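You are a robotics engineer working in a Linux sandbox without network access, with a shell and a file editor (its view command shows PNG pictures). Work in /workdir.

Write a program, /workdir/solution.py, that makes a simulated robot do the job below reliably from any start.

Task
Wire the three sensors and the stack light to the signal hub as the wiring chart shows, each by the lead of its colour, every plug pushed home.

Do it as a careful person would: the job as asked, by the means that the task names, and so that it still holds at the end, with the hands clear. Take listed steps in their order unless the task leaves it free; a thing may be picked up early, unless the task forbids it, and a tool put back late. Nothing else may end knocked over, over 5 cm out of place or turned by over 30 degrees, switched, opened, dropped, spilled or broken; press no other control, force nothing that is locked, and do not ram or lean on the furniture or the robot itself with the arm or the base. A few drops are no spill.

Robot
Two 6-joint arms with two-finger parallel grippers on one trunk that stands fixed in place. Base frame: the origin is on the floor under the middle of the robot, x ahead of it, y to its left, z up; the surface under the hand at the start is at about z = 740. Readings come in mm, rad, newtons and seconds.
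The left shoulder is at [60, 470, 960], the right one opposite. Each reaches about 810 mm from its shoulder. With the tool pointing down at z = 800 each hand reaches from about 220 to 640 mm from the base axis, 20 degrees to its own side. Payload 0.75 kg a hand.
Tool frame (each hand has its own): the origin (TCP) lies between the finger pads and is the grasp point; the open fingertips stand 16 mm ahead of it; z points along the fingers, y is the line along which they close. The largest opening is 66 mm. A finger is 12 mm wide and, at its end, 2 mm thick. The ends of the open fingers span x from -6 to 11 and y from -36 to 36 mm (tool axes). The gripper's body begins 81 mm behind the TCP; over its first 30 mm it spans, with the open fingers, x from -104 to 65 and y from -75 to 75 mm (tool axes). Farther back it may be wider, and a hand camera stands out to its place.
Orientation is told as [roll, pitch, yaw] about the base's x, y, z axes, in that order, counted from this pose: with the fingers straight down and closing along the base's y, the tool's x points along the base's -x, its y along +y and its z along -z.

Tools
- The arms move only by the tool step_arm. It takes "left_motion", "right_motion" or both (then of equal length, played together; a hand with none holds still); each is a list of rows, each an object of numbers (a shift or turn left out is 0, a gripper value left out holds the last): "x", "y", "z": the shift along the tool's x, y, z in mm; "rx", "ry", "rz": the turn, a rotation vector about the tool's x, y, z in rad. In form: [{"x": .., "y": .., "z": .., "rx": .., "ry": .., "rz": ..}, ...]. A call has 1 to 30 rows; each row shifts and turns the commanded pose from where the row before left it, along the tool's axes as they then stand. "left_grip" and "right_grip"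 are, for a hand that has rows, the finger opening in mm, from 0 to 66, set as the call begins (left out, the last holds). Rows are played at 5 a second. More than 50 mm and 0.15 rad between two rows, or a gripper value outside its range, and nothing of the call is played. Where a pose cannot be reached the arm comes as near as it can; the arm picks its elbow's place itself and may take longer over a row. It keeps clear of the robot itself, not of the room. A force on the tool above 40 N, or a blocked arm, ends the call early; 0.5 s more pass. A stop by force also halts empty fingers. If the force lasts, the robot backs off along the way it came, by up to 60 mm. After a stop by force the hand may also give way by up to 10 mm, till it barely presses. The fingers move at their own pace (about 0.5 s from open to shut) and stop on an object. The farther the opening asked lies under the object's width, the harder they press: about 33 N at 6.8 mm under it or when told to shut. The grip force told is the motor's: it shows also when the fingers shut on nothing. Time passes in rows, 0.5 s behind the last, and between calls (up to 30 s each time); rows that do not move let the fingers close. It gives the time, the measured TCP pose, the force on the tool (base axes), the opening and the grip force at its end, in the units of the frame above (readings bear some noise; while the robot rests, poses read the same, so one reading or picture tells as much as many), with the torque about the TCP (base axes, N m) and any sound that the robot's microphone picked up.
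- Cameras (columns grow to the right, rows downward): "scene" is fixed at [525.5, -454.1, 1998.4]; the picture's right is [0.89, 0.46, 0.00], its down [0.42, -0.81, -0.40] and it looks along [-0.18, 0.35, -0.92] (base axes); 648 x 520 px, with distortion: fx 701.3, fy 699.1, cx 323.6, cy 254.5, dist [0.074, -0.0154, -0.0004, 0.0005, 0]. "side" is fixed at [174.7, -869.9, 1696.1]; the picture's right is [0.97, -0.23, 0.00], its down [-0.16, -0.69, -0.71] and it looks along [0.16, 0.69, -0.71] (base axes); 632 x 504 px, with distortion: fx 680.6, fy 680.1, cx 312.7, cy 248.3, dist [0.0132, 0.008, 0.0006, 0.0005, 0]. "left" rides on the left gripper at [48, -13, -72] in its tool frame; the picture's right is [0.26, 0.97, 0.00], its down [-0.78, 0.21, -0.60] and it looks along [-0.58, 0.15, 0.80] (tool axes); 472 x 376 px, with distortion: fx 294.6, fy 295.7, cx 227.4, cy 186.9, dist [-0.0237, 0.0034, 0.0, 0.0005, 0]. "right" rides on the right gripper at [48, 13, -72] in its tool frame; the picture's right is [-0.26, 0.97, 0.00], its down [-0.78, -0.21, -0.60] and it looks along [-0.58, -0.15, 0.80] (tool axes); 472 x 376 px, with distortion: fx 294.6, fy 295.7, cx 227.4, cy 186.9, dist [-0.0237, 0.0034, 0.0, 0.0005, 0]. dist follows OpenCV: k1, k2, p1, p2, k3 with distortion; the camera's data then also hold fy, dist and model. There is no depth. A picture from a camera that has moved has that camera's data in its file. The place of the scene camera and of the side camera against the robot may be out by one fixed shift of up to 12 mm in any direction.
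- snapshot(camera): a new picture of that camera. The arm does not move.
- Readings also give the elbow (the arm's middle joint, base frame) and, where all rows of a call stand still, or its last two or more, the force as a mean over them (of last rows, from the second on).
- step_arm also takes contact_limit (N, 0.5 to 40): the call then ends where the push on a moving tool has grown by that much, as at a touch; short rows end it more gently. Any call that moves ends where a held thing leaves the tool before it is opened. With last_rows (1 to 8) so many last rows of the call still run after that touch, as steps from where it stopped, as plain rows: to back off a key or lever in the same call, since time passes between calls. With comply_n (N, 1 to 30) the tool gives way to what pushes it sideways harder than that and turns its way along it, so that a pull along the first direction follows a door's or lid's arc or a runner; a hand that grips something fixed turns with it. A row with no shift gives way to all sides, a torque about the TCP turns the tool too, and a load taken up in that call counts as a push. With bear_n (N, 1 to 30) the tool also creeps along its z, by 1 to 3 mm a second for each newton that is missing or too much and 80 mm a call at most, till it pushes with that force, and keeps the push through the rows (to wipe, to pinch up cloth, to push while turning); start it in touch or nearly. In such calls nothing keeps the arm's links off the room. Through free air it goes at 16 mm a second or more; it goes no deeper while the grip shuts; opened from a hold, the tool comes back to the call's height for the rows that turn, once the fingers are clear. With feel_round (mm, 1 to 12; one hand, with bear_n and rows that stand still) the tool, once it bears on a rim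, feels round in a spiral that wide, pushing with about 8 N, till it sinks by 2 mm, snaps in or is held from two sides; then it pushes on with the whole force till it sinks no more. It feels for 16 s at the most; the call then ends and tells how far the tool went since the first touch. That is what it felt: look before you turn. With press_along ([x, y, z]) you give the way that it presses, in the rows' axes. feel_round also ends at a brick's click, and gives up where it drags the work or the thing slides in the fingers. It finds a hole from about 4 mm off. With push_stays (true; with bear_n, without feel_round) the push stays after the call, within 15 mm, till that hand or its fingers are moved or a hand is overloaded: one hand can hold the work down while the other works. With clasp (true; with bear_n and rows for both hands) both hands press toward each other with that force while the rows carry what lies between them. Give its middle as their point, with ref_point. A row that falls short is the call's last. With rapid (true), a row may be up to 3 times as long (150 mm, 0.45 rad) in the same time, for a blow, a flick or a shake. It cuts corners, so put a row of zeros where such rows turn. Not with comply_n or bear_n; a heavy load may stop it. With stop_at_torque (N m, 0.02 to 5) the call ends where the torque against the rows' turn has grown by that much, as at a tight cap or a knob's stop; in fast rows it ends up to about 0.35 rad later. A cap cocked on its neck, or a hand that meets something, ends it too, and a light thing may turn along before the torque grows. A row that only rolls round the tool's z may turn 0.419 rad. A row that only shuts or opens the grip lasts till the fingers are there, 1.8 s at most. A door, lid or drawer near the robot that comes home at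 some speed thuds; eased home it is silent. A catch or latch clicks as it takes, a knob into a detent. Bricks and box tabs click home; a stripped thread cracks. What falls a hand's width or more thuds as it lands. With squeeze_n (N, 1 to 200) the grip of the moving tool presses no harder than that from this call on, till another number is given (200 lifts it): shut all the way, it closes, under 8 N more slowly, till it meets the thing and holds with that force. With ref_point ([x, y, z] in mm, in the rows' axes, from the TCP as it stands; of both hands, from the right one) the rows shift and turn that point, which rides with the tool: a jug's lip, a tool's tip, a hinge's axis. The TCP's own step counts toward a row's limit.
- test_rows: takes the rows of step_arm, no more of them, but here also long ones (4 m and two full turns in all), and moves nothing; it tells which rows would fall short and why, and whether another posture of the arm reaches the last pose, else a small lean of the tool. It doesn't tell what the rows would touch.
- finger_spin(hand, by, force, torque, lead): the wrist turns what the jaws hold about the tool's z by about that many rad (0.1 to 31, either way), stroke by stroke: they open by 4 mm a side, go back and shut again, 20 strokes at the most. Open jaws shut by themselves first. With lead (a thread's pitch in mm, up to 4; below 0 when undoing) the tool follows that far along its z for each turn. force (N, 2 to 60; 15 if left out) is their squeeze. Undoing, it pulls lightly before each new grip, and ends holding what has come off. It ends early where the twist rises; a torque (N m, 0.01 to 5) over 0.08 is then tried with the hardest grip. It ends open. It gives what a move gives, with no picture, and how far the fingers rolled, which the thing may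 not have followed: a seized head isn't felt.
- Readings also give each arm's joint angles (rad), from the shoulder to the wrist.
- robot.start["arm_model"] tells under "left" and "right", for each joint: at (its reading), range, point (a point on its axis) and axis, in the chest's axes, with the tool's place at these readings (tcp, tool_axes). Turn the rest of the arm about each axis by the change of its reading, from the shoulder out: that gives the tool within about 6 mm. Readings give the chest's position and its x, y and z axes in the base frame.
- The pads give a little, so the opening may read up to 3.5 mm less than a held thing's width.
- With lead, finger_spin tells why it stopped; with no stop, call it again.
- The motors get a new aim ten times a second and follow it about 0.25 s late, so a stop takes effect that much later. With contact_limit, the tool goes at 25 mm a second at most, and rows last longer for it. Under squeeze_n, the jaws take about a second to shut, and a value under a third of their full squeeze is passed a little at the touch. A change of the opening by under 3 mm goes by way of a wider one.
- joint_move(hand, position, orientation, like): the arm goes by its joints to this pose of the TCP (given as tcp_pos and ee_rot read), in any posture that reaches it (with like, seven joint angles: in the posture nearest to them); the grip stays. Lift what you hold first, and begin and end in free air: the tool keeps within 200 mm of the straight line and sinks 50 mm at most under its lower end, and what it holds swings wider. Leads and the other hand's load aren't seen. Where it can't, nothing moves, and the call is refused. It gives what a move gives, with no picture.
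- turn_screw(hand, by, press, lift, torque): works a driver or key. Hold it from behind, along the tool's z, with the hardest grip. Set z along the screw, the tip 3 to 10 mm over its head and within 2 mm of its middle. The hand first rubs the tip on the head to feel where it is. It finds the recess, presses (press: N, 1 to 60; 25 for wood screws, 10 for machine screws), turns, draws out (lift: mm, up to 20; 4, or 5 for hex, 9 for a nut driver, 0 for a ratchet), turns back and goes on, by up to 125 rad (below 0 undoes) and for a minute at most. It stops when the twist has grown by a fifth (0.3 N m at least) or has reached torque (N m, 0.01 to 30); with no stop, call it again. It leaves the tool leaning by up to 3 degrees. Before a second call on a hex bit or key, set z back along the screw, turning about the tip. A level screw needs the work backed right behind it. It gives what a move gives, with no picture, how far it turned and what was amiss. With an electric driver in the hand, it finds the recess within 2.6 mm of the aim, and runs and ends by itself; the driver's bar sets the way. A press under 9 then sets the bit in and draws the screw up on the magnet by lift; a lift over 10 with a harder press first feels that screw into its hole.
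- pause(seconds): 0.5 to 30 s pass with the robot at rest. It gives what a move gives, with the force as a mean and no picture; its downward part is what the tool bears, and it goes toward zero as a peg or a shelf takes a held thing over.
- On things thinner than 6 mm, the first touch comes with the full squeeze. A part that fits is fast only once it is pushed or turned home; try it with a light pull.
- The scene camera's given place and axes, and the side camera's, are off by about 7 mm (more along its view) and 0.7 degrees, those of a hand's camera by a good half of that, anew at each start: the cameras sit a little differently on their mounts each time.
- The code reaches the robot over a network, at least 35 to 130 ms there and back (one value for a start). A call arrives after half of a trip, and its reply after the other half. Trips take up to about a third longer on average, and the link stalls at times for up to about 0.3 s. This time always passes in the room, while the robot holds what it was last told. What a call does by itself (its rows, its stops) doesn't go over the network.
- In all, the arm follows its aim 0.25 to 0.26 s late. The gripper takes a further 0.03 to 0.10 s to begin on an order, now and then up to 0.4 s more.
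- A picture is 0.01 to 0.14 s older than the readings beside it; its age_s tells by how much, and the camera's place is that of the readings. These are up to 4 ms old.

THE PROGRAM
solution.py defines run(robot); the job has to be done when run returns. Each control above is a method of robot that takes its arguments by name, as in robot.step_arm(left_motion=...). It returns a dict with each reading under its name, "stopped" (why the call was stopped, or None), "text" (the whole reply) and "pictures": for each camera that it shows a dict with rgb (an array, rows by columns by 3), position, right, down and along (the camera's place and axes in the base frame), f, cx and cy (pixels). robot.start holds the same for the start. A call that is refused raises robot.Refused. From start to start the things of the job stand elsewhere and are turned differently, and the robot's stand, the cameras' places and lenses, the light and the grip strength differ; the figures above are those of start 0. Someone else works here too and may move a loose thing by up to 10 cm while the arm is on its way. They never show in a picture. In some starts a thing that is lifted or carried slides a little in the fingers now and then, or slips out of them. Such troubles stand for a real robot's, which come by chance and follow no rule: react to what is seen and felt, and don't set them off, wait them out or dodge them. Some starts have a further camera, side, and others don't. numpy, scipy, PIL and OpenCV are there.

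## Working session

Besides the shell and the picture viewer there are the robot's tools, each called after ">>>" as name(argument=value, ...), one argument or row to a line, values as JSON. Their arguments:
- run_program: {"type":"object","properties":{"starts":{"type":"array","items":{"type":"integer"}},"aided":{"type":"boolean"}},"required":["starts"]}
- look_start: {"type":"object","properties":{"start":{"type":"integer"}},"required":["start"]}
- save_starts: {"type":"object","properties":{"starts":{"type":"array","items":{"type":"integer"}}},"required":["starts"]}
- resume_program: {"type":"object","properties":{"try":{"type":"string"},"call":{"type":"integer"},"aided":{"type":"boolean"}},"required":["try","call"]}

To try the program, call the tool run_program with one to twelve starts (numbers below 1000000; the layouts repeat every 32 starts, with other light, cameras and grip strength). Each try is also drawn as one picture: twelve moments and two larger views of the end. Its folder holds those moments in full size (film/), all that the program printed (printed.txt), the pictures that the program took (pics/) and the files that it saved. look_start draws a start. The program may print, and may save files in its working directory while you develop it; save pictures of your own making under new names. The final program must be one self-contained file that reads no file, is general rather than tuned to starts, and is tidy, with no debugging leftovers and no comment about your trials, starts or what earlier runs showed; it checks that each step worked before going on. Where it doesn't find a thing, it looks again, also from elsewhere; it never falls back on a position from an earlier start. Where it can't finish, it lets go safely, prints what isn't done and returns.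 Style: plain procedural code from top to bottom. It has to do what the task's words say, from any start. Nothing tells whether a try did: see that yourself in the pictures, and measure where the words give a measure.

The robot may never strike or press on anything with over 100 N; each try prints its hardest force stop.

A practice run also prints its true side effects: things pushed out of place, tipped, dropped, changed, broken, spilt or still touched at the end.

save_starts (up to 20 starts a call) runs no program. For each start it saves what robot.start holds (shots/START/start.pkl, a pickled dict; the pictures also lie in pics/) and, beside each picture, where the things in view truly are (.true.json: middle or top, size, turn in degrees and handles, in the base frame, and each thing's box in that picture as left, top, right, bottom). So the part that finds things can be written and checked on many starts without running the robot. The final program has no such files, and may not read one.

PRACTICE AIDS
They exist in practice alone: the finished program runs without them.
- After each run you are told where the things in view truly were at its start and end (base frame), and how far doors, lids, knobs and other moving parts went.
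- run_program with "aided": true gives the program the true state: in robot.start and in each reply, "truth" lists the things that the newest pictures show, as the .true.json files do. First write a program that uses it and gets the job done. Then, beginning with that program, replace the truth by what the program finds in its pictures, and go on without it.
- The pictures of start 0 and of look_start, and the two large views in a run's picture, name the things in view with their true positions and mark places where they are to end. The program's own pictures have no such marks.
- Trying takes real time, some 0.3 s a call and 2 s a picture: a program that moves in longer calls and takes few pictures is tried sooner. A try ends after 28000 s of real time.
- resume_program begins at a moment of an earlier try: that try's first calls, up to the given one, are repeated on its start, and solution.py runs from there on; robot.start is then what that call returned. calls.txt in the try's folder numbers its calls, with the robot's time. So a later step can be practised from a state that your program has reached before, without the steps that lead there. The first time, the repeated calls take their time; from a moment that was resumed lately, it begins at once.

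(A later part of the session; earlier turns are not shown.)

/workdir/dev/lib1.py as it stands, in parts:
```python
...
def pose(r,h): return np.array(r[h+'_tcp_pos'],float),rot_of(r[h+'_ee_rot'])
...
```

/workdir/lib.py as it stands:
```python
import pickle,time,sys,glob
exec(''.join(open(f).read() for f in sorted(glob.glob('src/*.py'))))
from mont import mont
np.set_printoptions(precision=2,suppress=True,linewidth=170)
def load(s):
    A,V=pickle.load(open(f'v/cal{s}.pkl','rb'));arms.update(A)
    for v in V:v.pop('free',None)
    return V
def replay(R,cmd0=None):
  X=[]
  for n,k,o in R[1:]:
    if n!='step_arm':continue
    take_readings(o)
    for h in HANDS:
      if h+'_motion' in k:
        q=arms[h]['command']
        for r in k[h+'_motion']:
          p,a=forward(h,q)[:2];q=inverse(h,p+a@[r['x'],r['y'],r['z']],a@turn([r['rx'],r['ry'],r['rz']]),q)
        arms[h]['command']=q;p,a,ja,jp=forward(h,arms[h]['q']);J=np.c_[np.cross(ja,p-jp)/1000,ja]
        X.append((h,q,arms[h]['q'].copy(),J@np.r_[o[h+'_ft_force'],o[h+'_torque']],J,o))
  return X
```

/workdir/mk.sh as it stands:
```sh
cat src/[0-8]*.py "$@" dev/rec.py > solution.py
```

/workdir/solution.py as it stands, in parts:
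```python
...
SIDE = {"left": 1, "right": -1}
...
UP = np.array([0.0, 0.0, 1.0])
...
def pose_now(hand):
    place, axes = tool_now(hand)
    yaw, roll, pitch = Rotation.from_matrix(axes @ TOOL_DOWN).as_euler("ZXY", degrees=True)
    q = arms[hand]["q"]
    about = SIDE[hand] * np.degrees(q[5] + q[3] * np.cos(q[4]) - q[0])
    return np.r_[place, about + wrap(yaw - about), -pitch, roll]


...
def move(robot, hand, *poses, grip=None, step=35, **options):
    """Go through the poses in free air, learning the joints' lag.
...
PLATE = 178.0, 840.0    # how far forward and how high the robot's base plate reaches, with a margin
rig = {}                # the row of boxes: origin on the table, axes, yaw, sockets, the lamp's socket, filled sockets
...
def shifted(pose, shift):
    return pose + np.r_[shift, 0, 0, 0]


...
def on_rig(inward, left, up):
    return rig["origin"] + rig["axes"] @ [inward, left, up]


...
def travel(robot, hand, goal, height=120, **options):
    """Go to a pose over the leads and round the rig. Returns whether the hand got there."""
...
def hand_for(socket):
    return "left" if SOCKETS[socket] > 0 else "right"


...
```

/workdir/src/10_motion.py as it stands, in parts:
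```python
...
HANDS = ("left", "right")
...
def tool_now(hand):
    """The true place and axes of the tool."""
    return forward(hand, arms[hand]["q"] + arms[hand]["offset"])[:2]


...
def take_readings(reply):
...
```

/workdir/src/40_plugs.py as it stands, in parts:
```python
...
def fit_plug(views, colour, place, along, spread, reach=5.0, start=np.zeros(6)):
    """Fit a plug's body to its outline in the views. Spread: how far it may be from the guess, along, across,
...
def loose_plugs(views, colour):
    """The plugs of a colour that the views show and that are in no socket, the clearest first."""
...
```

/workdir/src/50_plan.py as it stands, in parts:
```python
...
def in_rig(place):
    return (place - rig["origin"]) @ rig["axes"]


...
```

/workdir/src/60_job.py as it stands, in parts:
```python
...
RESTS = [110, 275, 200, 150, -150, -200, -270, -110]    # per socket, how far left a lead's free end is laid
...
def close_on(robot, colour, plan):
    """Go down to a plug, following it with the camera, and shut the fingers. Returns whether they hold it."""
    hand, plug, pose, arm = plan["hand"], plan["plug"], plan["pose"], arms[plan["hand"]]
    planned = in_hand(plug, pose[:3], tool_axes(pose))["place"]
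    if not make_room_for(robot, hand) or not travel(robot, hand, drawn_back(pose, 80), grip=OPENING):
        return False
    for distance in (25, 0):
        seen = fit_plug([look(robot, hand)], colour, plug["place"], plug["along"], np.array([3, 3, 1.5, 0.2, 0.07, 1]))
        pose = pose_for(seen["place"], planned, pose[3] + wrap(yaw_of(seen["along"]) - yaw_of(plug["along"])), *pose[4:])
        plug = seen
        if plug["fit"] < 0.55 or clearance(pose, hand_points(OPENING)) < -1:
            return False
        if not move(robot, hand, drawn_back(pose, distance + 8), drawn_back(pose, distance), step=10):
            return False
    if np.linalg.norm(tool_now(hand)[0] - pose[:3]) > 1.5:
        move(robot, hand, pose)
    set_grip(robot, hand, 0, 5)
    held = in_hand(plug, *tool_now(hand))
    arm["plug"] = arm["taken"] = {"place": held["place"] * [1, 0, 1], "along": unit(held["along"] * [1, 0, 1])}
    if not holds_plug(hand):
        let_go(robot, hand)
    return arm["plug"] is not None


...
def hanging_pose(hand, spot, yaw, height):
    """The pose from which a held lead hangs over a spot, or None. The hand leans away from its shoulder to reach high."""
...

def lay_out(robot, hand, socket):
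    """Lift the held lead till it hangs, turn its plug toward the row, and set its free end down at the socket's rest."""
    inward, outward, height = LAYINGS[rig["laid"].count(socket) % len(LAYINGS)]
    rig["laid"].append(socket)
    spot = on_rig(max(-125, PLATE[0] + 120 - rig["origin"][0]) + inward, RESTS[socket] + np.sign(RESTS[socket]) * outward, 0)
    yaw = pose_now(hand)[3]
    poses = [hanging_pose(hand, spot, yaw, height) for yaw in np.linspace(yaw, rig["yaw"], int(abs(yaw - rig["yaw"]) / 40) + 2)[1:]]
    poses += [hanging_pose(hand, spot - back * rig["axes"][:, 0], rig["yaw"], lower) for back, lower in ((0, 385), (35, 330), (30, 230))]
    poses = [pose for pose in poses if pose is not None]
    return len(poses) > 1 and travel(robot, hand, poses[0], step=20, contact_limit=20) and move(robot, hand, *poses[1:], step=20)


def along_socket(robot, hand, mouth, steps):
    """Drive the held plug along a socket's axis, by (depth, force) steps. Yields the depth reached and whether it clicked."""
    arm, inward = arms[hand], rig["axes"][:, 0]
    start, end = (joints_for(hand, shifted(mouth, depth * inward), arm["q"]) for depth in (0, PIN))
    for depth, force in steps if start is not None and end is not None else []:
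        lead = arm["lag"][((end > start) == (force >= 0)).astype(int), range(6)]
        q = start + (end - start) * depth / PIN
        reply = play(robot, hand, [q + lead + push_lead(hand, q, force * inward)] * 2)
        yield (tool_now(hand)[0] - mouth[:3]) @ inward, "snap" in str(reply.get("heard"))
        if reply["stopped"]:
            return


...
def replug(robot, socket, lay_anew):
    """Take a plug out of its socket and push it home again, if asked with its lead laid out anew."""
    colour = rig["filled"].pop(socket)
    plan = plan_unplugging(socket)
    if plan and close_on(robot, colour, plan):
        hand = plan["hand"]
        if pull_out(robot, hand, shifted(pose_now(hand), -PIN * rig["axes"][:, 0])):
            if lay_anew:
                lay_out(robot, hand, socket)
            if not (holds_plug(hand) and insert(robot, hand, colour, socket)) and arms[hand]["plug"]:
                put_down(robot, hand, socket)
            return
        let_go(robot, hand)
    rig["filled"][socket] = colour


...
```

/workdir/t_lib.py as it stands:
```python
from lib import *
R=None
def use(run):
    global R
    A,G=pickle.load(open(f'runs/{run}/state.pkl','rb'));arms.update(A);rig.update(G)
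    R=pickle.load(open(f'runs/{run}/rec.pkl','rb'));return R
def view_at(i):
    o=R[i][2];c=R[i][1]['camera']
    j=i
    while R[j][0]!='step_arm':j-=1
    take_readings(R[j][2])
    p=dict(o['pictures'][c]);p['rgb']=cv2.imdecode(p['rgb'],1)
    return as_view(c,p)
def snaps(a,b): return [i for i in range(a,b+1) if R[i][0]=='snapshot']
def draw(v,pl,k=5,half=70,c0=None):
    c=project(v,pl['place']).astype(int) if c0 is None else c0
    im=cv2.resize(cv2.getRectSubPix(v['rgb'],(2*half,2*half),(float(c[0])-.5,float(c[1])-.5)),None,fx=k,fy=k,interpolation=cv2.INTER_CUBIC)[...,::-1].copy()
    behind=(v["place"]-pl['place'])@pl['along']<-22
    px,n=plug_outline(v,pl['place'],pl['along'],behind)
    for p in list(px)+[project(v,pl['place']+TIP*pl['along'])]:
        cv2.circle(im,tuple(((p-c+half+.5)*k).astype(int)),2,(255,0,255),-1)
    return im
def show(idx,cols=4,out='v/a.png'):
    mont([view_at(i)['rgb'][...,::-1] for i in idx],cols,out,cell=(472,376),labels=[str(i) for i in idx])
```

View /workdir/v/b.png

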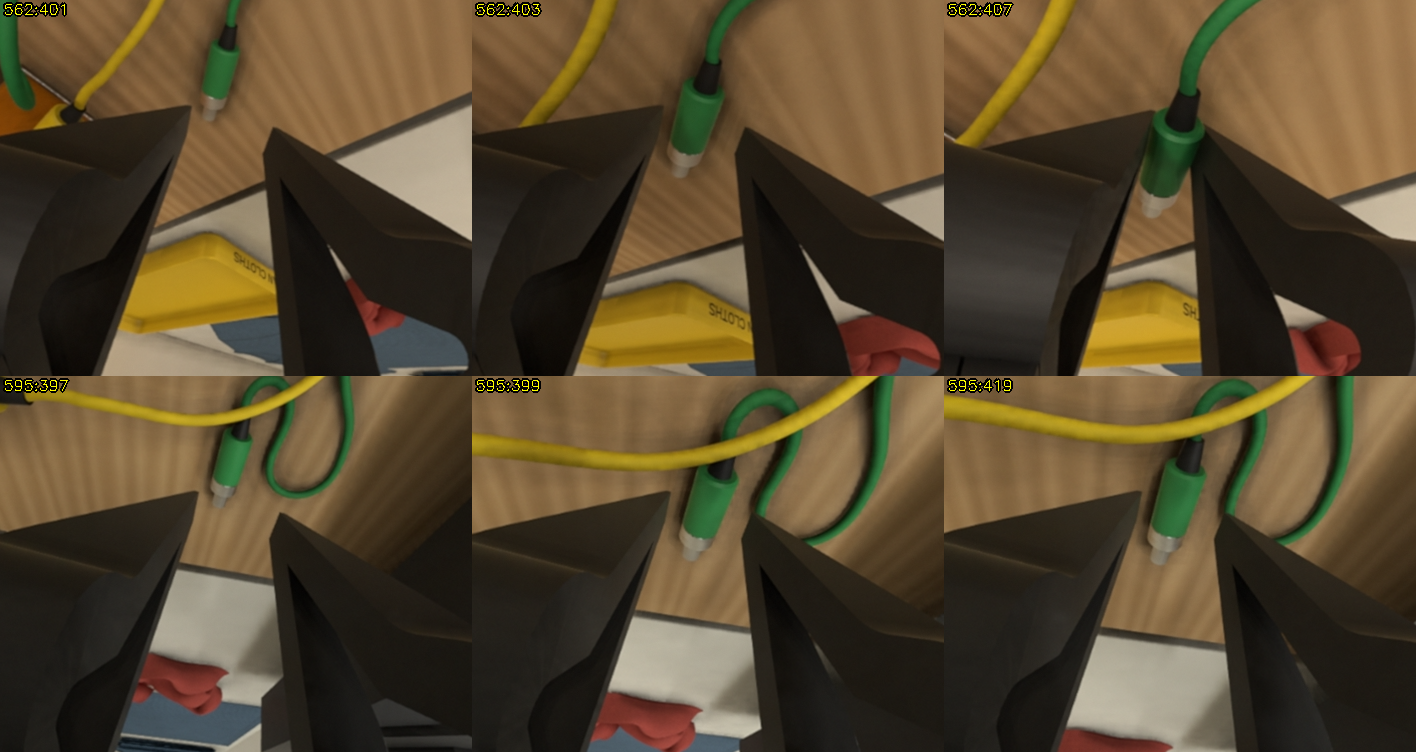

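```bash
cd /workdir && cat > t14.py <<'E'
from t_lib import *
R=use('018_start595')
V=[view_at(i) for i in snaps(384,395)]
pl=loose_plugs(V,'green')[0];print(in_rig(pl['place']),pl)
ims=[]
for i in (397,399):
    v=view_at(i)
    pl=fit_plug([v],'green',pl['place'],pl['along'],np.array([3, 3, 1.5, 0.2, 0.07, 1]));print(in_rig(pl['place']),pl)
    ims.append(draw(v,pl))
cv2.imwrite('v/b.png',np.hstack(ims))
E
python3 t14.py; cat > t15.py <<'E'
from t_lib import *
for r in sorted(glob.glob('runs/017*')+glob.glob('runs/018*')):
    R=use(r[5:]);o=[]
    for i,(n,k,rep) in enumerate(R):
        if n=='step_arm':
            for h in HANDS:
                if k.get(h+'_grip')==0 and R[i-1][0]=='step_arm':
                    take_readings(R[i-1][2]);p=in_rig(tool_now(h)[0])
                    if p[2]<40:o.append('%d:%d>%d'%(p[2],R[i-1][2][h+'_ft_force'][2],rep[h+'_mean force'][2]))
    print(r[5:],' '.join(o))
E
python3 t15.py
```

```text
[-118.56  273.95    7.8 ] {'place': array([286.91, 272.53, 746.08]), 'along': array([ 0.07,  1.  , -0.  ]), 'fit': np.float64(0.9724137931034482)}
[-118.38  273.16    7.88] {'place': array([287.08, 271.74, 746.16]), 'along': array([0.07, 1.  , 0.01]), 'fit': np.float64(0.896551724137931)}
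[-117.28  264.95   16.62] {'place': array([288.13, 263.52, 754.89]), 'along': array([ 0.06,  0.99, -0.09]), 'fit': np.float64(0.8275862068965517)}
017_start107 20:2>1 20:1>3 20:1>2 21:2>2 19:2>3 20:2>2 20:3>3 20:2>3
017_start172 19:3>4 17:2>2 18:2>5 17:1>1 18:3>2 18:-2>0 18:10>4 20:3>6
017_start237 19:0>1 18:1>1 17:-1>1 19:2>4 18:2>2 23:1>4 17:3>3 19:2>4
017_start302 20:1>2 20:2>2 20:0>2 20:1>6 19:1>2 18:3>2 18:-1>0 20:3>2
017_start367 17:2>9 19:1>1 19:3>4 18:2>2 20:-3>0 18:3>2 19:20>6 17:3>5
017_start41 19:3>2 18:-4>0 20:2>4 19:2>4 19:1>4 20:3>2 20:3>2 20:4>4 19:3>4
017_start432 19:2>8 17:7>8 18:-1>0 17:2>1 20:-3>0 20:-3>0 18:2>2 19:3>5 18:-1>0
017_start497 20:2>4 19:1>2 20:2>2 22:2>4 19:2>2 20:2>1 20:3>3 19:3>4 20:3>2
018_start528 21:3>6 19:2>2 19:3>5 18:3>2 19:3>3 20:3>2 20:2>2 17:3>4 19:-4>0
018_start562 20:-2>0 18:0>2 18:2>1 21:2>1 23:2>7 20:1>2 23:9>7 18:11>14 21:-3>0
018_start595 21:2>2 17:2>2 19:3>4 18:-2>0 27:2>2 20:6>5 27:2>11 17:2>6 20:2>1
018_start628 19:2>5 20:7>6 17:2>6 22:-2>-1 17:2>5 18:3>3 19:2>4 17:2>2
018_start661 19:2>4 19:2>2 20:2>4 18:2>8 19:2>1 19:2>2 19:2>3 21:2>3
018_start694 21:7>9 20:3>2 21:1>2 21:3>1 20:-5>0 20:2>1 20:2>5 22:-2>0
018_start733 20:9>7 19:1>2 17:2>2 20:5>5 19:6>2 17:-2>0 19:2>1 18:3>4 17:1>4
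018_start766 19:1>2 19:2>3 19:2>4 18:2>2 25:1>4 18:2>2 17:5>2 17:2>3
```

View /workdir/v/b.png

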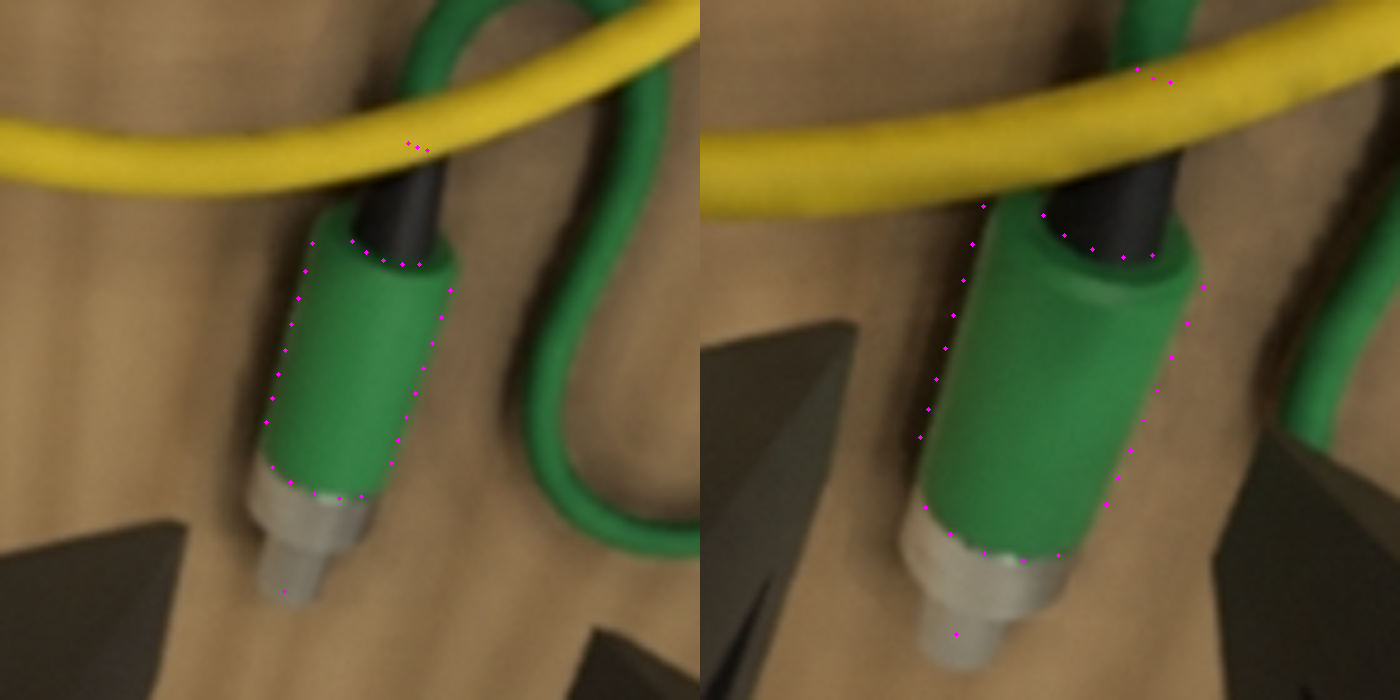

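```bash
cd /workdir && python3 - <<'E'
p='src/60_job.py';s=open(p).read()
a=s.index("RESTS = ");b=s.index("AIMS = ")
s=s[:a]+'''RESTS = [110, 275, 200, 150, 150, 200, 270, 110]        # per socket, how far from the middle a lead's free end is laid
OTHER_RESTS = [(10, 160, 90), (25, 250, 80), (-10, 120, 60), (20, 220, -70)]    # inward, from the middle, and drag outward
HANG, FULL_HANG = 385, 445      # at these heights a lifted lead's free plug just touches the table, and hangs free
HANGS_BEHIND = 70               # how far behind the hand a lifted lead hangs
'''+s[b:]
old=s[s.index("def lay_out"):s.index("def along_socket")]
new='''def lay_out(robot, hand, socket, anew=False):
    """Lift the held lead till it hangs, turn its plug toward the row, and set its free end down at the socket's rest.
    Laid anew, it is lifted right off the table and set down at another place each time."""
    inward, aside, drag = OTHER_RESTS[rig["relaid"].count(socket) % len(OTHER_RESTS)] if anew else (0, RESTS[socket], 0)
    rig["relaid"] += [socket] * anew
    inward += max(-125, PLATE[0] + 120 - rig["origin"][0])
    yaw, side = pose_now(hand)[3], SIDE[hand_for(socket)]
    poses = [hanging_pose(hand, on_rig(inward, side * aside, 0), turned, FULL_HANG if anew else HANG)
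             for turned in np.linspace(yaw, rig["yaw"], int(abs(yaw - rig["yaw"]) / 40) + 2)[1:]]
    poses += [hanging_pose(hand, on_rig(inward - back, side * (aside + share * drag), 0), rig["yaw"], height)
              for back, share, height in ((0, 0, HANG), (35, 0.8, 330), (30, 1, 230))]
    poses = [pose for pose in poses if pose is not None]
    return len(poses) > 1 and travel(robot, hand, poses[0], step=20, contact_limit=20) and move(robot, hand, *poses[1:], step=20)


'''
s=s.replace(old,new)
s=s.replace('''            if lay_anew:
                lay_out(robot, hand, socket)''','''            if lay_anew:
                lay_out(robot, hand, socket, anew=True)''')
s=s.replace('''    if np.linalg.norm(tool_now(hand)[0] - pose[:3]) > 1.5:
        move(robot, hand, pose)
''','''    if arm["force"][2] > 8:
        move(robot, hand, shifted(pose_now(hand), 1.2 * UP))
    elif np.linalg.norm(tool_now(hand)[0] - pose[:3]) > 1.5:
        move(robot, hand, pose)
''')
open(p,'w').write(s)
p='src/55_survey.py';s=open(p).read()
s=s.replace("laid=[]","relaid=[]");open(p,'w').write(s)
E
sh mk.sh; python3 -m pyflakes solution.py 2>&1 | head; python3 -c "import ast;ast.parse(open('solution.py').read())"
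```

```text
python3.13: No module named pyflakes
```

>>> run_program(
  starts=[1015,1048,1081,1114,1147,1180,1215,1237],
)

```text
start 1015: the program ran to its end; ended at 1207 s after 724 calls; force stops 0; side effects: none; picture: runs/019_start1015/film.png
truly, at the start (base frame, mm): yellow lead middle [384.0, 217.0, 743.0]; yellow plug middle [269.0, 218.0, 747.0], turned 106.0 degrees; yellow plug middle [286.0, 157.0, 747.0], turned 106.0 degrees; green lead middle [417.0, 233.0, 763.0]; green plug middle [352.0, 336.0, 747.0], turned 66.0 degrees; green plug middle [326.0, 278.0, 747.0], turned 66.0 degrees; red lead middle [421.0, -310.0, 743.0]; red plug middle [344.0, -226.0, 747.0], turned 59.0 degrees; red plug middle [310.0, -280.0, 747.0], turned 59.0 degrees; blue lead middle [356.0, 46.0, 743.0]; blue plug middle [250.0, 4.0, 747.0], turned 127.0 degrees; blue plug middle [289.0, -47.0, 747.0], turned 127.0 degrees
truly, at the end (base frame, mm): yellow lead middle [361.0, 214.0, 771.0]; yellow plug middle [439.0, 75.0, 785.0], turned 90.0 degrees; yellow plug middle [439.0, 295.0, 785.0], turned -90.0 degrees; green lead middle [351.0, 215.0, 761.0]; green plug middle [439.0, 125.0, 785.0], turned -90.0 degrees; green plug middle [438.0, 215.0, 786.0], turned -91.0 degrees; red lead middle [352.0, -102.0, 765.0]; red plug middle [439.0, -25.0, 785.0], turned -90.0 degrees; red plug middle [439.0, -115.0, 784.0], turned -90.0 degrees; blue lead middle [339.0, -81.0, 761.0]; blue plug middle [439.0, -195.0, 785.0], turned -90.0 degrees; blue plug middle [439.0, 25.0, 785.0], turned -89.0 degrees; knurled clamp ring middle [505.0, -490.0, 756.0], turned 90.0 degrees; red wiping cloth middle [379.0, 698.0, 756.0], its own corners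 [[271.0, 736.0, 742.0], [271.0, 664.0, 741.0], [479.0, 614.0, 761.0], [378.0, 773.0, 748.0]], 35% lying open
All four leads are wired as the chart shows, and all eight plugs are home.
real 1128 s {1: 'green', 0: 'yellow', 7: 'blue', 4: 'blue', 3: 'yellow', 2: 'green', 6: 'red', 5: 'red'}

start 1048: the program ran to its end; ended at 775 s after 438 calls; force stops 0; side effects: none; picture: runs/019_start1048/film.png
truly, at the start (base frame, mm): yellow lead middle [412.0, 112.0, 743.0]; yellow plug middle [303.0, 148.0, 747.0], turned 88.0 degrees; yellow plug middle [301.0, 84.0, 747.0], turned 88.0 degrees; green lead middle [450.0, 274.0, 743.0]; green plug middle [352.0, 338.0, 747.0], turned 83.0 degrees; green plug middle [344.0, 275.0, 747.0], turned 83.0 degrees; red lead middle [430.0, -342.0, 743.0]; red plug middle [343.0, -268.0, 747.0], turned 66.0 degrees; red plug middle [317.0, -327.0, 747.0], turned 66.0 degrees; blue lead middle [453.0, -100.0, 743.0]; blue plug middle [365.0, -82.0, 747.0], turned 75.0 degrees; blue plug middle [349.0, -143.0, 747.0], turned 75.0 degrees
truly, at the end (base frame, mm): yellow lead middle [395.0, 137.0, 758.0]; yellow plug middle [489.0, 25.0, 785.0], turned -91.0 degrees; yellow plug middle [489.0, 245.0, 784.0], turned -89.0 degrees; green lead middle [417.0, 105.0, 781.0]; green plug middle [489.0, 75.0, 786.0], turned 92.0 degrees; green plug middle [489.0, 165.0, 785.0], turned -90.0 degrees; red lead middle [383.0, -127.0, 761.0]; red plug middle [489.0, -165.0, 785.0], turned -89.0 degrees; red plug middle [489.0, -75.0, 786.0], turned -90.0 degrees; blue lead middle [392.0, -144.0, 765.0]; blue plug middle [489.0, -245.0, 785.0], turned -90.0 degrees; blue plug middle [489.0, -25.0, 786.0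], turned -90.0 degrees; red wiping cloth middle [430.0, 648.0, 756.0], its own corners [[322.0, 686.0, 742.0], [322.0, 614.0, 741.0], [529.0, 564.0, 761.0], [428.0, 723.0, 748.0]], 35% lying open
All four leads are wired as the chart shows, and all eight plugs are home.
real 801 s {6: 'red', 1: 'green', 0: 'yellow', 7: 'blue', 4: 'blue', 3: 'yellow', 2: 'green', 5: 'red'}

start 1081: the program ran to its end; ended at 988 s after 580 calls; force stops 0; side effects: none; picture: runs/019_start1081/film.png
truly, at the start (base frame, mm): yellow lead middle [382.0, 72.0, 743.0]; yellow plug middle [305.0, 156.0, 747.0], turned 59.0 degrees; yellow plug middle [272.0, 101.0, 747.0], turned 59.0 degrees; green lead middle [387.0, 225.0, 743.0]; green plug middle [305.0, 305.0, 747.0], turned 61.0 degrees; green plug middle [275.0, 249.0, 747.0], turned 61.0 degrees; red lead middle [433.0, -212.0, 743.0]; red plug middle [367.0, -203.0, 747.0], turned 82.0 degrees; red plug middle [359.0, -267.0, 747.0], turned 82.0 degrees; blue lead middle [414.0, -16.0, 770.0]; blue plug middle [312.0, -35.0, 747.0], turned 110.0 degrees; blue plug middle [334.0, -95.0, 747.0], turned 110.0 degrees; wiring chart middle [664.0, 47.0, 873.0], turned -88.0 degrees
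truly, at the end (base frame, mm): yellow lead middle [353.0, 213.0, 765.0]; yellow plug middle [439.0, 75.0, 785.0], turned 90.0 degrees; yellow plug middle [439.0, 295.0, 785.0], turned -90.0 degrees; green lead middle [349.0, 165.0, 777.0]; green plug middle [439.0, 125.0, 785.0], turned 90.0 degrees; green plug middle [439.0, 215.0, 785.0], turned 90.0 degrees; red lead middle [386.0, -103.0, 786.0]; red plug middle [439.0, -25.0, 786.0], turned -90.0 degrees; red plug middle [439.0, -115.0, 785.0], turned -90.0 degrees; blue lead middle [341.0, -71.0, 768.0]; blue plug middle [439.0, 25.0, 785.0], turned 91.0 degrees; blue plug middle [439.0, -195.0, 785.0], turned -90.0 degrees; knurled clamp ring middle [505.0, -490.0, 756.0], turned 90.0 degrees; red wiping cloth middle [380.0, 698.0, 756.0], its own corners [[272.0, 736.0, 742.0], [272.0, 664.0, 741.0], [479.0, 614.0, 761.0], [378.0, 773.0, 748.0]], 35% lying open
All four leads are wired as the chart shows, and all eight plugs are home.
real 1039 s {6: 'red', 0: 'yellow', 7: 'blue', 4: 'blue', 3: 'yellow', 2: 'green', 5: 'red', 1: 'green'}

start 1114: the program ran to its end; ended at 778 s after 435 calls; force stops 0; side effects: none; picture: runs/019_start1114/film.png
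truly, at the start (base frame, mm): yellow lead middle [397.0, 98.0, 743.0]; yellow plug middle [299.0, 102.0, 747.0], turned 83.0 degrees; yellow plug middle [292.0, 38.0, 747.0], turned 83.0 degrees; green lead middle [344.0, 245.0, 743.0]; green plug middle [232.0, 267.0, 747.0], turned 95.0 degrees; green plug middle [238.0, 204.0, 747.0], turned 95.0 degrees; red lead middle [418.0, -179.0, 743.0]; red plug middle [337.0, -124.0, 747.0], turned 78.0 degrees; red plug middle [324.0, -187.0, 747.0], turned 78.0 degrees; blue lead middle [402.0, -28.0, 743.0]; blue plug middle [294.0, -16.0, 747.0], turned 120.0 degrees; blue plug middle [326.0, -71.0, 747.0], turned 120.0 degrees
truly, at the end (base frame, mm): yellow lead middle [349.0, 156.0, 765.0]; yellow plug middle [439.0, 75.0, 786.0], turned -90.0 degrees; yellow plug middle [439.0, 295.0, 785.0], turned -90.0 degrees; green lead middle [349.0, 179.0, 768.0]; green plug middle [439.0, 125.0, 785.0], turned -90.0 degrees; green plug middle [439.0, 215.0, 785.0], turned -90.0 degrees; red lead middle [369.0, -64.0, 786.0]; red plug middle [439.0, -115.0, 785.0], turned -90.0 degrees; red plug middle [439.0, -25.0, 785.0], turned 90.0 degrees; blue lead middle [356.0, -61.0, 756.0]; blue plug middle [439.0, -195.0, 784.0], turned -90.0 degrees; blue plug middle [439.0, 25.0, 785.0], turned -90.0 degrees; knurled clamp ring middle [505.0, -490.0, 756.0], turned 90.0 degrees; red wiping cloth middle [380.0, 698.0, 756.0], its own corners [[272.0, 736.0, 742.0], [272.0, 664.0, 741.0], [479.0, 614.0, 761.0], [378.0, 773.0, 748.0]], 35% lying open
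All four leads are wired as the chart shows, and all eight plugs are home.
real 799 s {6: 'red', 1: 'green', 0: 'yellow', 7: 'blue', 4: 'blue', 3: 'yellow', 2: 'green', 5: 'red'}

start 1147: the program ran to its end; ended at 909 s after 526 calls; force stops 0; side effects: none; picture: runs/019_start1147/film.png
truly, at the start (base frame, mm): yellow lead middle [352.0, 11.0, 743.0]; yellow plug middle [276.0, 52.0, 747.0], turned 58.0 degrees; yellow plug middle [242.0, -2.0, 747.0], turned 58.0 degrees; green lead middle [375.0, 287.0, 743.0]; green plug middle [261.0, 297.0, 747.0], turned 101.0 degrees; green plug middle [273.0, 234.0, 747.0], turned 101.0 degrees; red lead middle [348.0, -255.0, 743.0]; red plug middle [241.0, -209.0, 747.0], turned 115.0 degrees; red plug middle [267.0, -267.0, 747.0], turned 115.0 degrees; blue lead middle [371.0, -132.0, 744.0]; blue plug middle [310.0, -90.0, 747.0], turned 59.0 degrees; blue plug middle [277.0, -145.0, 747.0], turned 59.0 degrees; wiring chart middle [638.0, -16.0, 873.0], turned -81.0 degrees
truly, at the end (base frame, mm): yellow lead middle [299.0, 70.0, 760.0]; yellow plug middle [389.0, -25.0, 785.0], turned -90.0 degrees; yellow plug middle [389.0, 195.0, 785.0], turned -89.0 degrees; green lead middle [319.0, 56.0, 781.0]; green plug middle [389.0, 25.0, 786.0], turned 92.0 degrees; green plug middle [389.0, 115.0, 785.0], turned -90.0 degrees; red lead middle [301.0, -122.0, 772.0]; red plug middle [389.0, -215.0, 785.0], turned -90.0 degrees; red plug middle [389.0, -125.0, 785.0], turned -90.0 degrees; blue lead middle [299.0, -190.0, 764.0]; blue plug middle [389.0, -294.0, 785.0], turned -91.0 degrees; blue plug middle [389.0, -75.0, 785.0], turned -88.0 degrees; red wiping cloth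 middle [330.0, 598.0, 756.0], its own corners [[222.0, 636.0, 742.0], [222.0, 564.0, 741.0], [429.0, 514.0, 761.0], [328.0, 673.0, 748.0]], 35% lying open; knurled clamp ring middle [455.0, -590.0, 756.0], turned 90.0 degrees
All four leads are wired as the chart shows, and all eight plugs are home.
real 952 s {1: 'green', 0: 'yellow', 7: 'blue', 4: 'blue', 3: 'yellow', 2: 'green', 6: 'red', 5: 'red'}

start 1180: the program ran to its end; ended at 805 s after 462 calls; force stops 0; side effects: none; picture: runs/019_start1180/film.png
truly, at the start (base frame, mm): yellow lead middle [369.0, 7.0, 743.0]; yellow plug middle [305.0, 24.0, 747.0], turned 64.0 degrees; yellow plug middle [277.0, -33.0, 747.0], turned 64.0 degrees; green lead middle [396.0, 208.0, 743.0]; green plug middle [344.0, 276.0, 747.0], turned 78.0 degrees; green plug middle [331.0, 213.0, 747.0], turned 78.0 degrees; red lead middle [403.0, -303.0, 743.0]; red plug middle [348.0, -293.0, 747.0], turned 90.0 degrees; red plug middle [348.0, -357.0, 747.0], turned 90.0 degrees; blue lead middle [365.0, -141.0, 744.0]; blue plug middle [278.0, -122.0, 747.0], turned 103.0 degrees; blue plug middle [292.0, -184.0, 747.0], turned 103.0 degrees; wiring chart middle [654.0, -3.0, 873.0], turned -86.0 degrees
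truly, at the end (base frame, mm): yellow lead middle [304.0, 70.0, 765.0]; yellow plug middle [389.0, -25.0, 786.0], turned -91.0 degrees; yellow plug middle [389.0, 195.0, 785.0], turned -90.0 degrees; green lead middle [344.0, 93.0, 790.0]; green plug middle [389.0, 115.0, 784.0], turned -90.0 degrees; green plug middle [389.0, 25.0, 786.0], turned -91.0 degrees; red lead middle [319.0, -217.0, 782.0]; red plug middle [389.0, -215.0, 785.0], turned -100.0 degrees; red plug middle [389.0, -125.0, 785.0], turned 90.0 degrees; blue lead middle [309.0, -169.0, 756.0]; blue plug middle [389.0, -295.0, 785.0], turned -90.0 degrees; blue plug middle [389.0, -75.0, 785.0], turned -90.0 degrees; red wiping cloth middle [329.0, 598.0, 756.0], its own corners [[222.0, 636.0, 742.0], [221.0, 564.0, 741.0], [429.0, 514.0, 761.0], [328.0, 673.0, 748.0]], 35% lying open; knurled clamp ring middle [455.0, -590.0, 756.0], turned 90.0 degrees
All four leads are wired as the chart shows, and all eight plugs are home.
real 838 s {6: 'red', 1: 'green', 0: 'yellow', 7: 'blue', 4: 'blue', 3: 'yellow', 2: 'green', 5: 'red'}

start 1215: the program ran to its end; ended at 793 s after 439 calls; force stops 0; side effects: none; picture: runs/019_start1215/film.png
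truly, at the start (base frame, mm): yellow lead middle [425.0, 67.0, 743.0]; yellow plug middle [345.0, 83.0, 747.0], turned 89.0 degrees; yellow plug middle [344.0, 19.0, 747.0], turned 89.0 degrees; green lead middle [435.0, 262.0, 743.0]; green plug middle [378.0, 340.0, 747.0], turned 66.0 degrees; green plug middle [352.0, 282.0, 747.0], turned 66.0 degrees; red lead middle [430.0, -261.0, 743.0]; red plug middle [348.0, -272.0, 747.0], turned 105.0 degrees; red plug middle [365.0, -334.0, 747.0], turned 105.0 degrees; blue lead middle [418.0, -94.0, 744.0]; blue plug middle [345.0, -79.0, 747.0], turned 96.0 degrees; blue plug middle [352.0, -142.0, 747.0], turned 96.0 degrees; wiring chart middle [693.0, -82.0, 873.0], turned -93.0 degrees; knurled clamp ring middle [505.0, -540.0, 756.0], turned 90.0 degrees
truly, at the end (base frame, mm): yellow lead middle [361.0, 142.0, 764.0]; yellow plug middle [439.0, 25.0, 785.0], turned -90.0 degrees; yellow plug middle [439.0, 245.0, 785.0], turned -89.0 degrees; green lead middle [379.0, 112.0, 795.0]; green plug middle [439.0, 75.0, 785.0], turned 90.0 degrees; green plug middle [439.0, 165.0, 785.0], turned -90.0 degrees; red lead middle [386.0, -108.0, 796.0]; red plug middle [439.0, -165.0, 785.0], turned -90.0 degrees; red plug middle [439.0, -75.0, 785.0], turned 90.0 degrees; blue lead middle [360.0, -136.0, 761.0]; blue plug middle [439.0, -245.0, 785.0], turned -90.0 degrees; blue plug middle [439.0, -25.0, 785.0], turned -90.0 degrees; red wiping cloth middle [380.0, 648.0, 756.0], its own corners [[272.0, 686.0, 742.0], [272.0, 614.0, 741.0], [479.0, 564.0, 761.0], [378.0, 723.0, 748.0]], 35% lying open; knurled clamp ring middle [505.0, -540.0, 756.0], turned 90.0 degrees
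All four leads are wired as the chart shows, and all eight plugs are home.
real 846 s {6: 'red', 1: 'green', 0: 'yellow', 7: 'blue', 4: 'blue', 3: 'yellow', 2: 'green', 5: 'red'}

start 1237: the program ran to its end; ended at 1331 s after 793 calls; force stops 4, the hardest at 44 N; side effects: none; picture: runs/019_start1237/film.png
truly, at the start (base frame, mm): yellow lead middle [439.0, 103.0, 743.0]; yellow plug middle [325.0, 100.0, 747.0], turned 108.0 degrees; yellow plug middle [344.0, 39.0, 747.0], turned 108.0 degrees; green lead middle [447.0, 346.0, 743.0]; green plug middle [341.0, 301.0, 747.0], turned 129.0 degrees; green plug middle [381.0, 252.0, 747.0], turned 129.0 degrees; red lead middle [493.0, -174.0, 788.0]; red plug middle [418.0, -178.0, 747.0], turned 90.0 degrees; red plug middle [417.0, -242.0, 747.0], turned 90.0 degrees; blue lead middle [420.0, -167.0, 743.0]; blue plug middle [337.0, -88.0, 747.0], turned 62.0 degrees; blue plug middle [308.0, -145.0, 747.0], turned 62.0 degrees; wiring chart middle [716.0, -78.0, 873.0], turned -89.0 degrees
truly, at the end (base frame, mm): yellow lead middle [390.0, 146.0, 759.0]; yellow plug middle [489.0, 25.0, 785.0], turned -85.0 degrees; yellow plug middle [489.0, 245.0, 785.0], turned -89.0 degrees; green lead middle [435.0, 68.0, 775.0]; green plug middle [489.0, 75.0, 785.0], turned -91.0 degrees; green plug middle [489.0, 164.0, 785.0], turned -89.0 degrees; red lead middle [402.0, -101.0, 771.0]; red plug middle [489.0, -165.0, 785.0], turned 90.0 degrees; red plug middle [489.0, -75.0, 785.0], turned 90.0 degrees; blue lead middle [449.0, -100.0, 783.0]; blue plug middle [489.0, -25.0, 785.0], turned -91.0 degrees; blue plug middle [489.0, -245.0, 785.0], turned -90.0 degrees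; red wiping cloth middle [430.0, 648.0, 756.0], its own corners [[322.0, 686.0, 742.0], [322.0, 614.0, 741.0], [529.0, 564.0, 761.0], [428.0, 723.0, 748.0]], 35% lying open
All four leads are wired as the chart shows, and all eight plugs are home.
real 1390 s {6: 'red', 0: 'yellow', 3: 'yellow', 1: 'green', 5: 'red', 2: 'green', 7: 'blue', 4: 'blue'}
```

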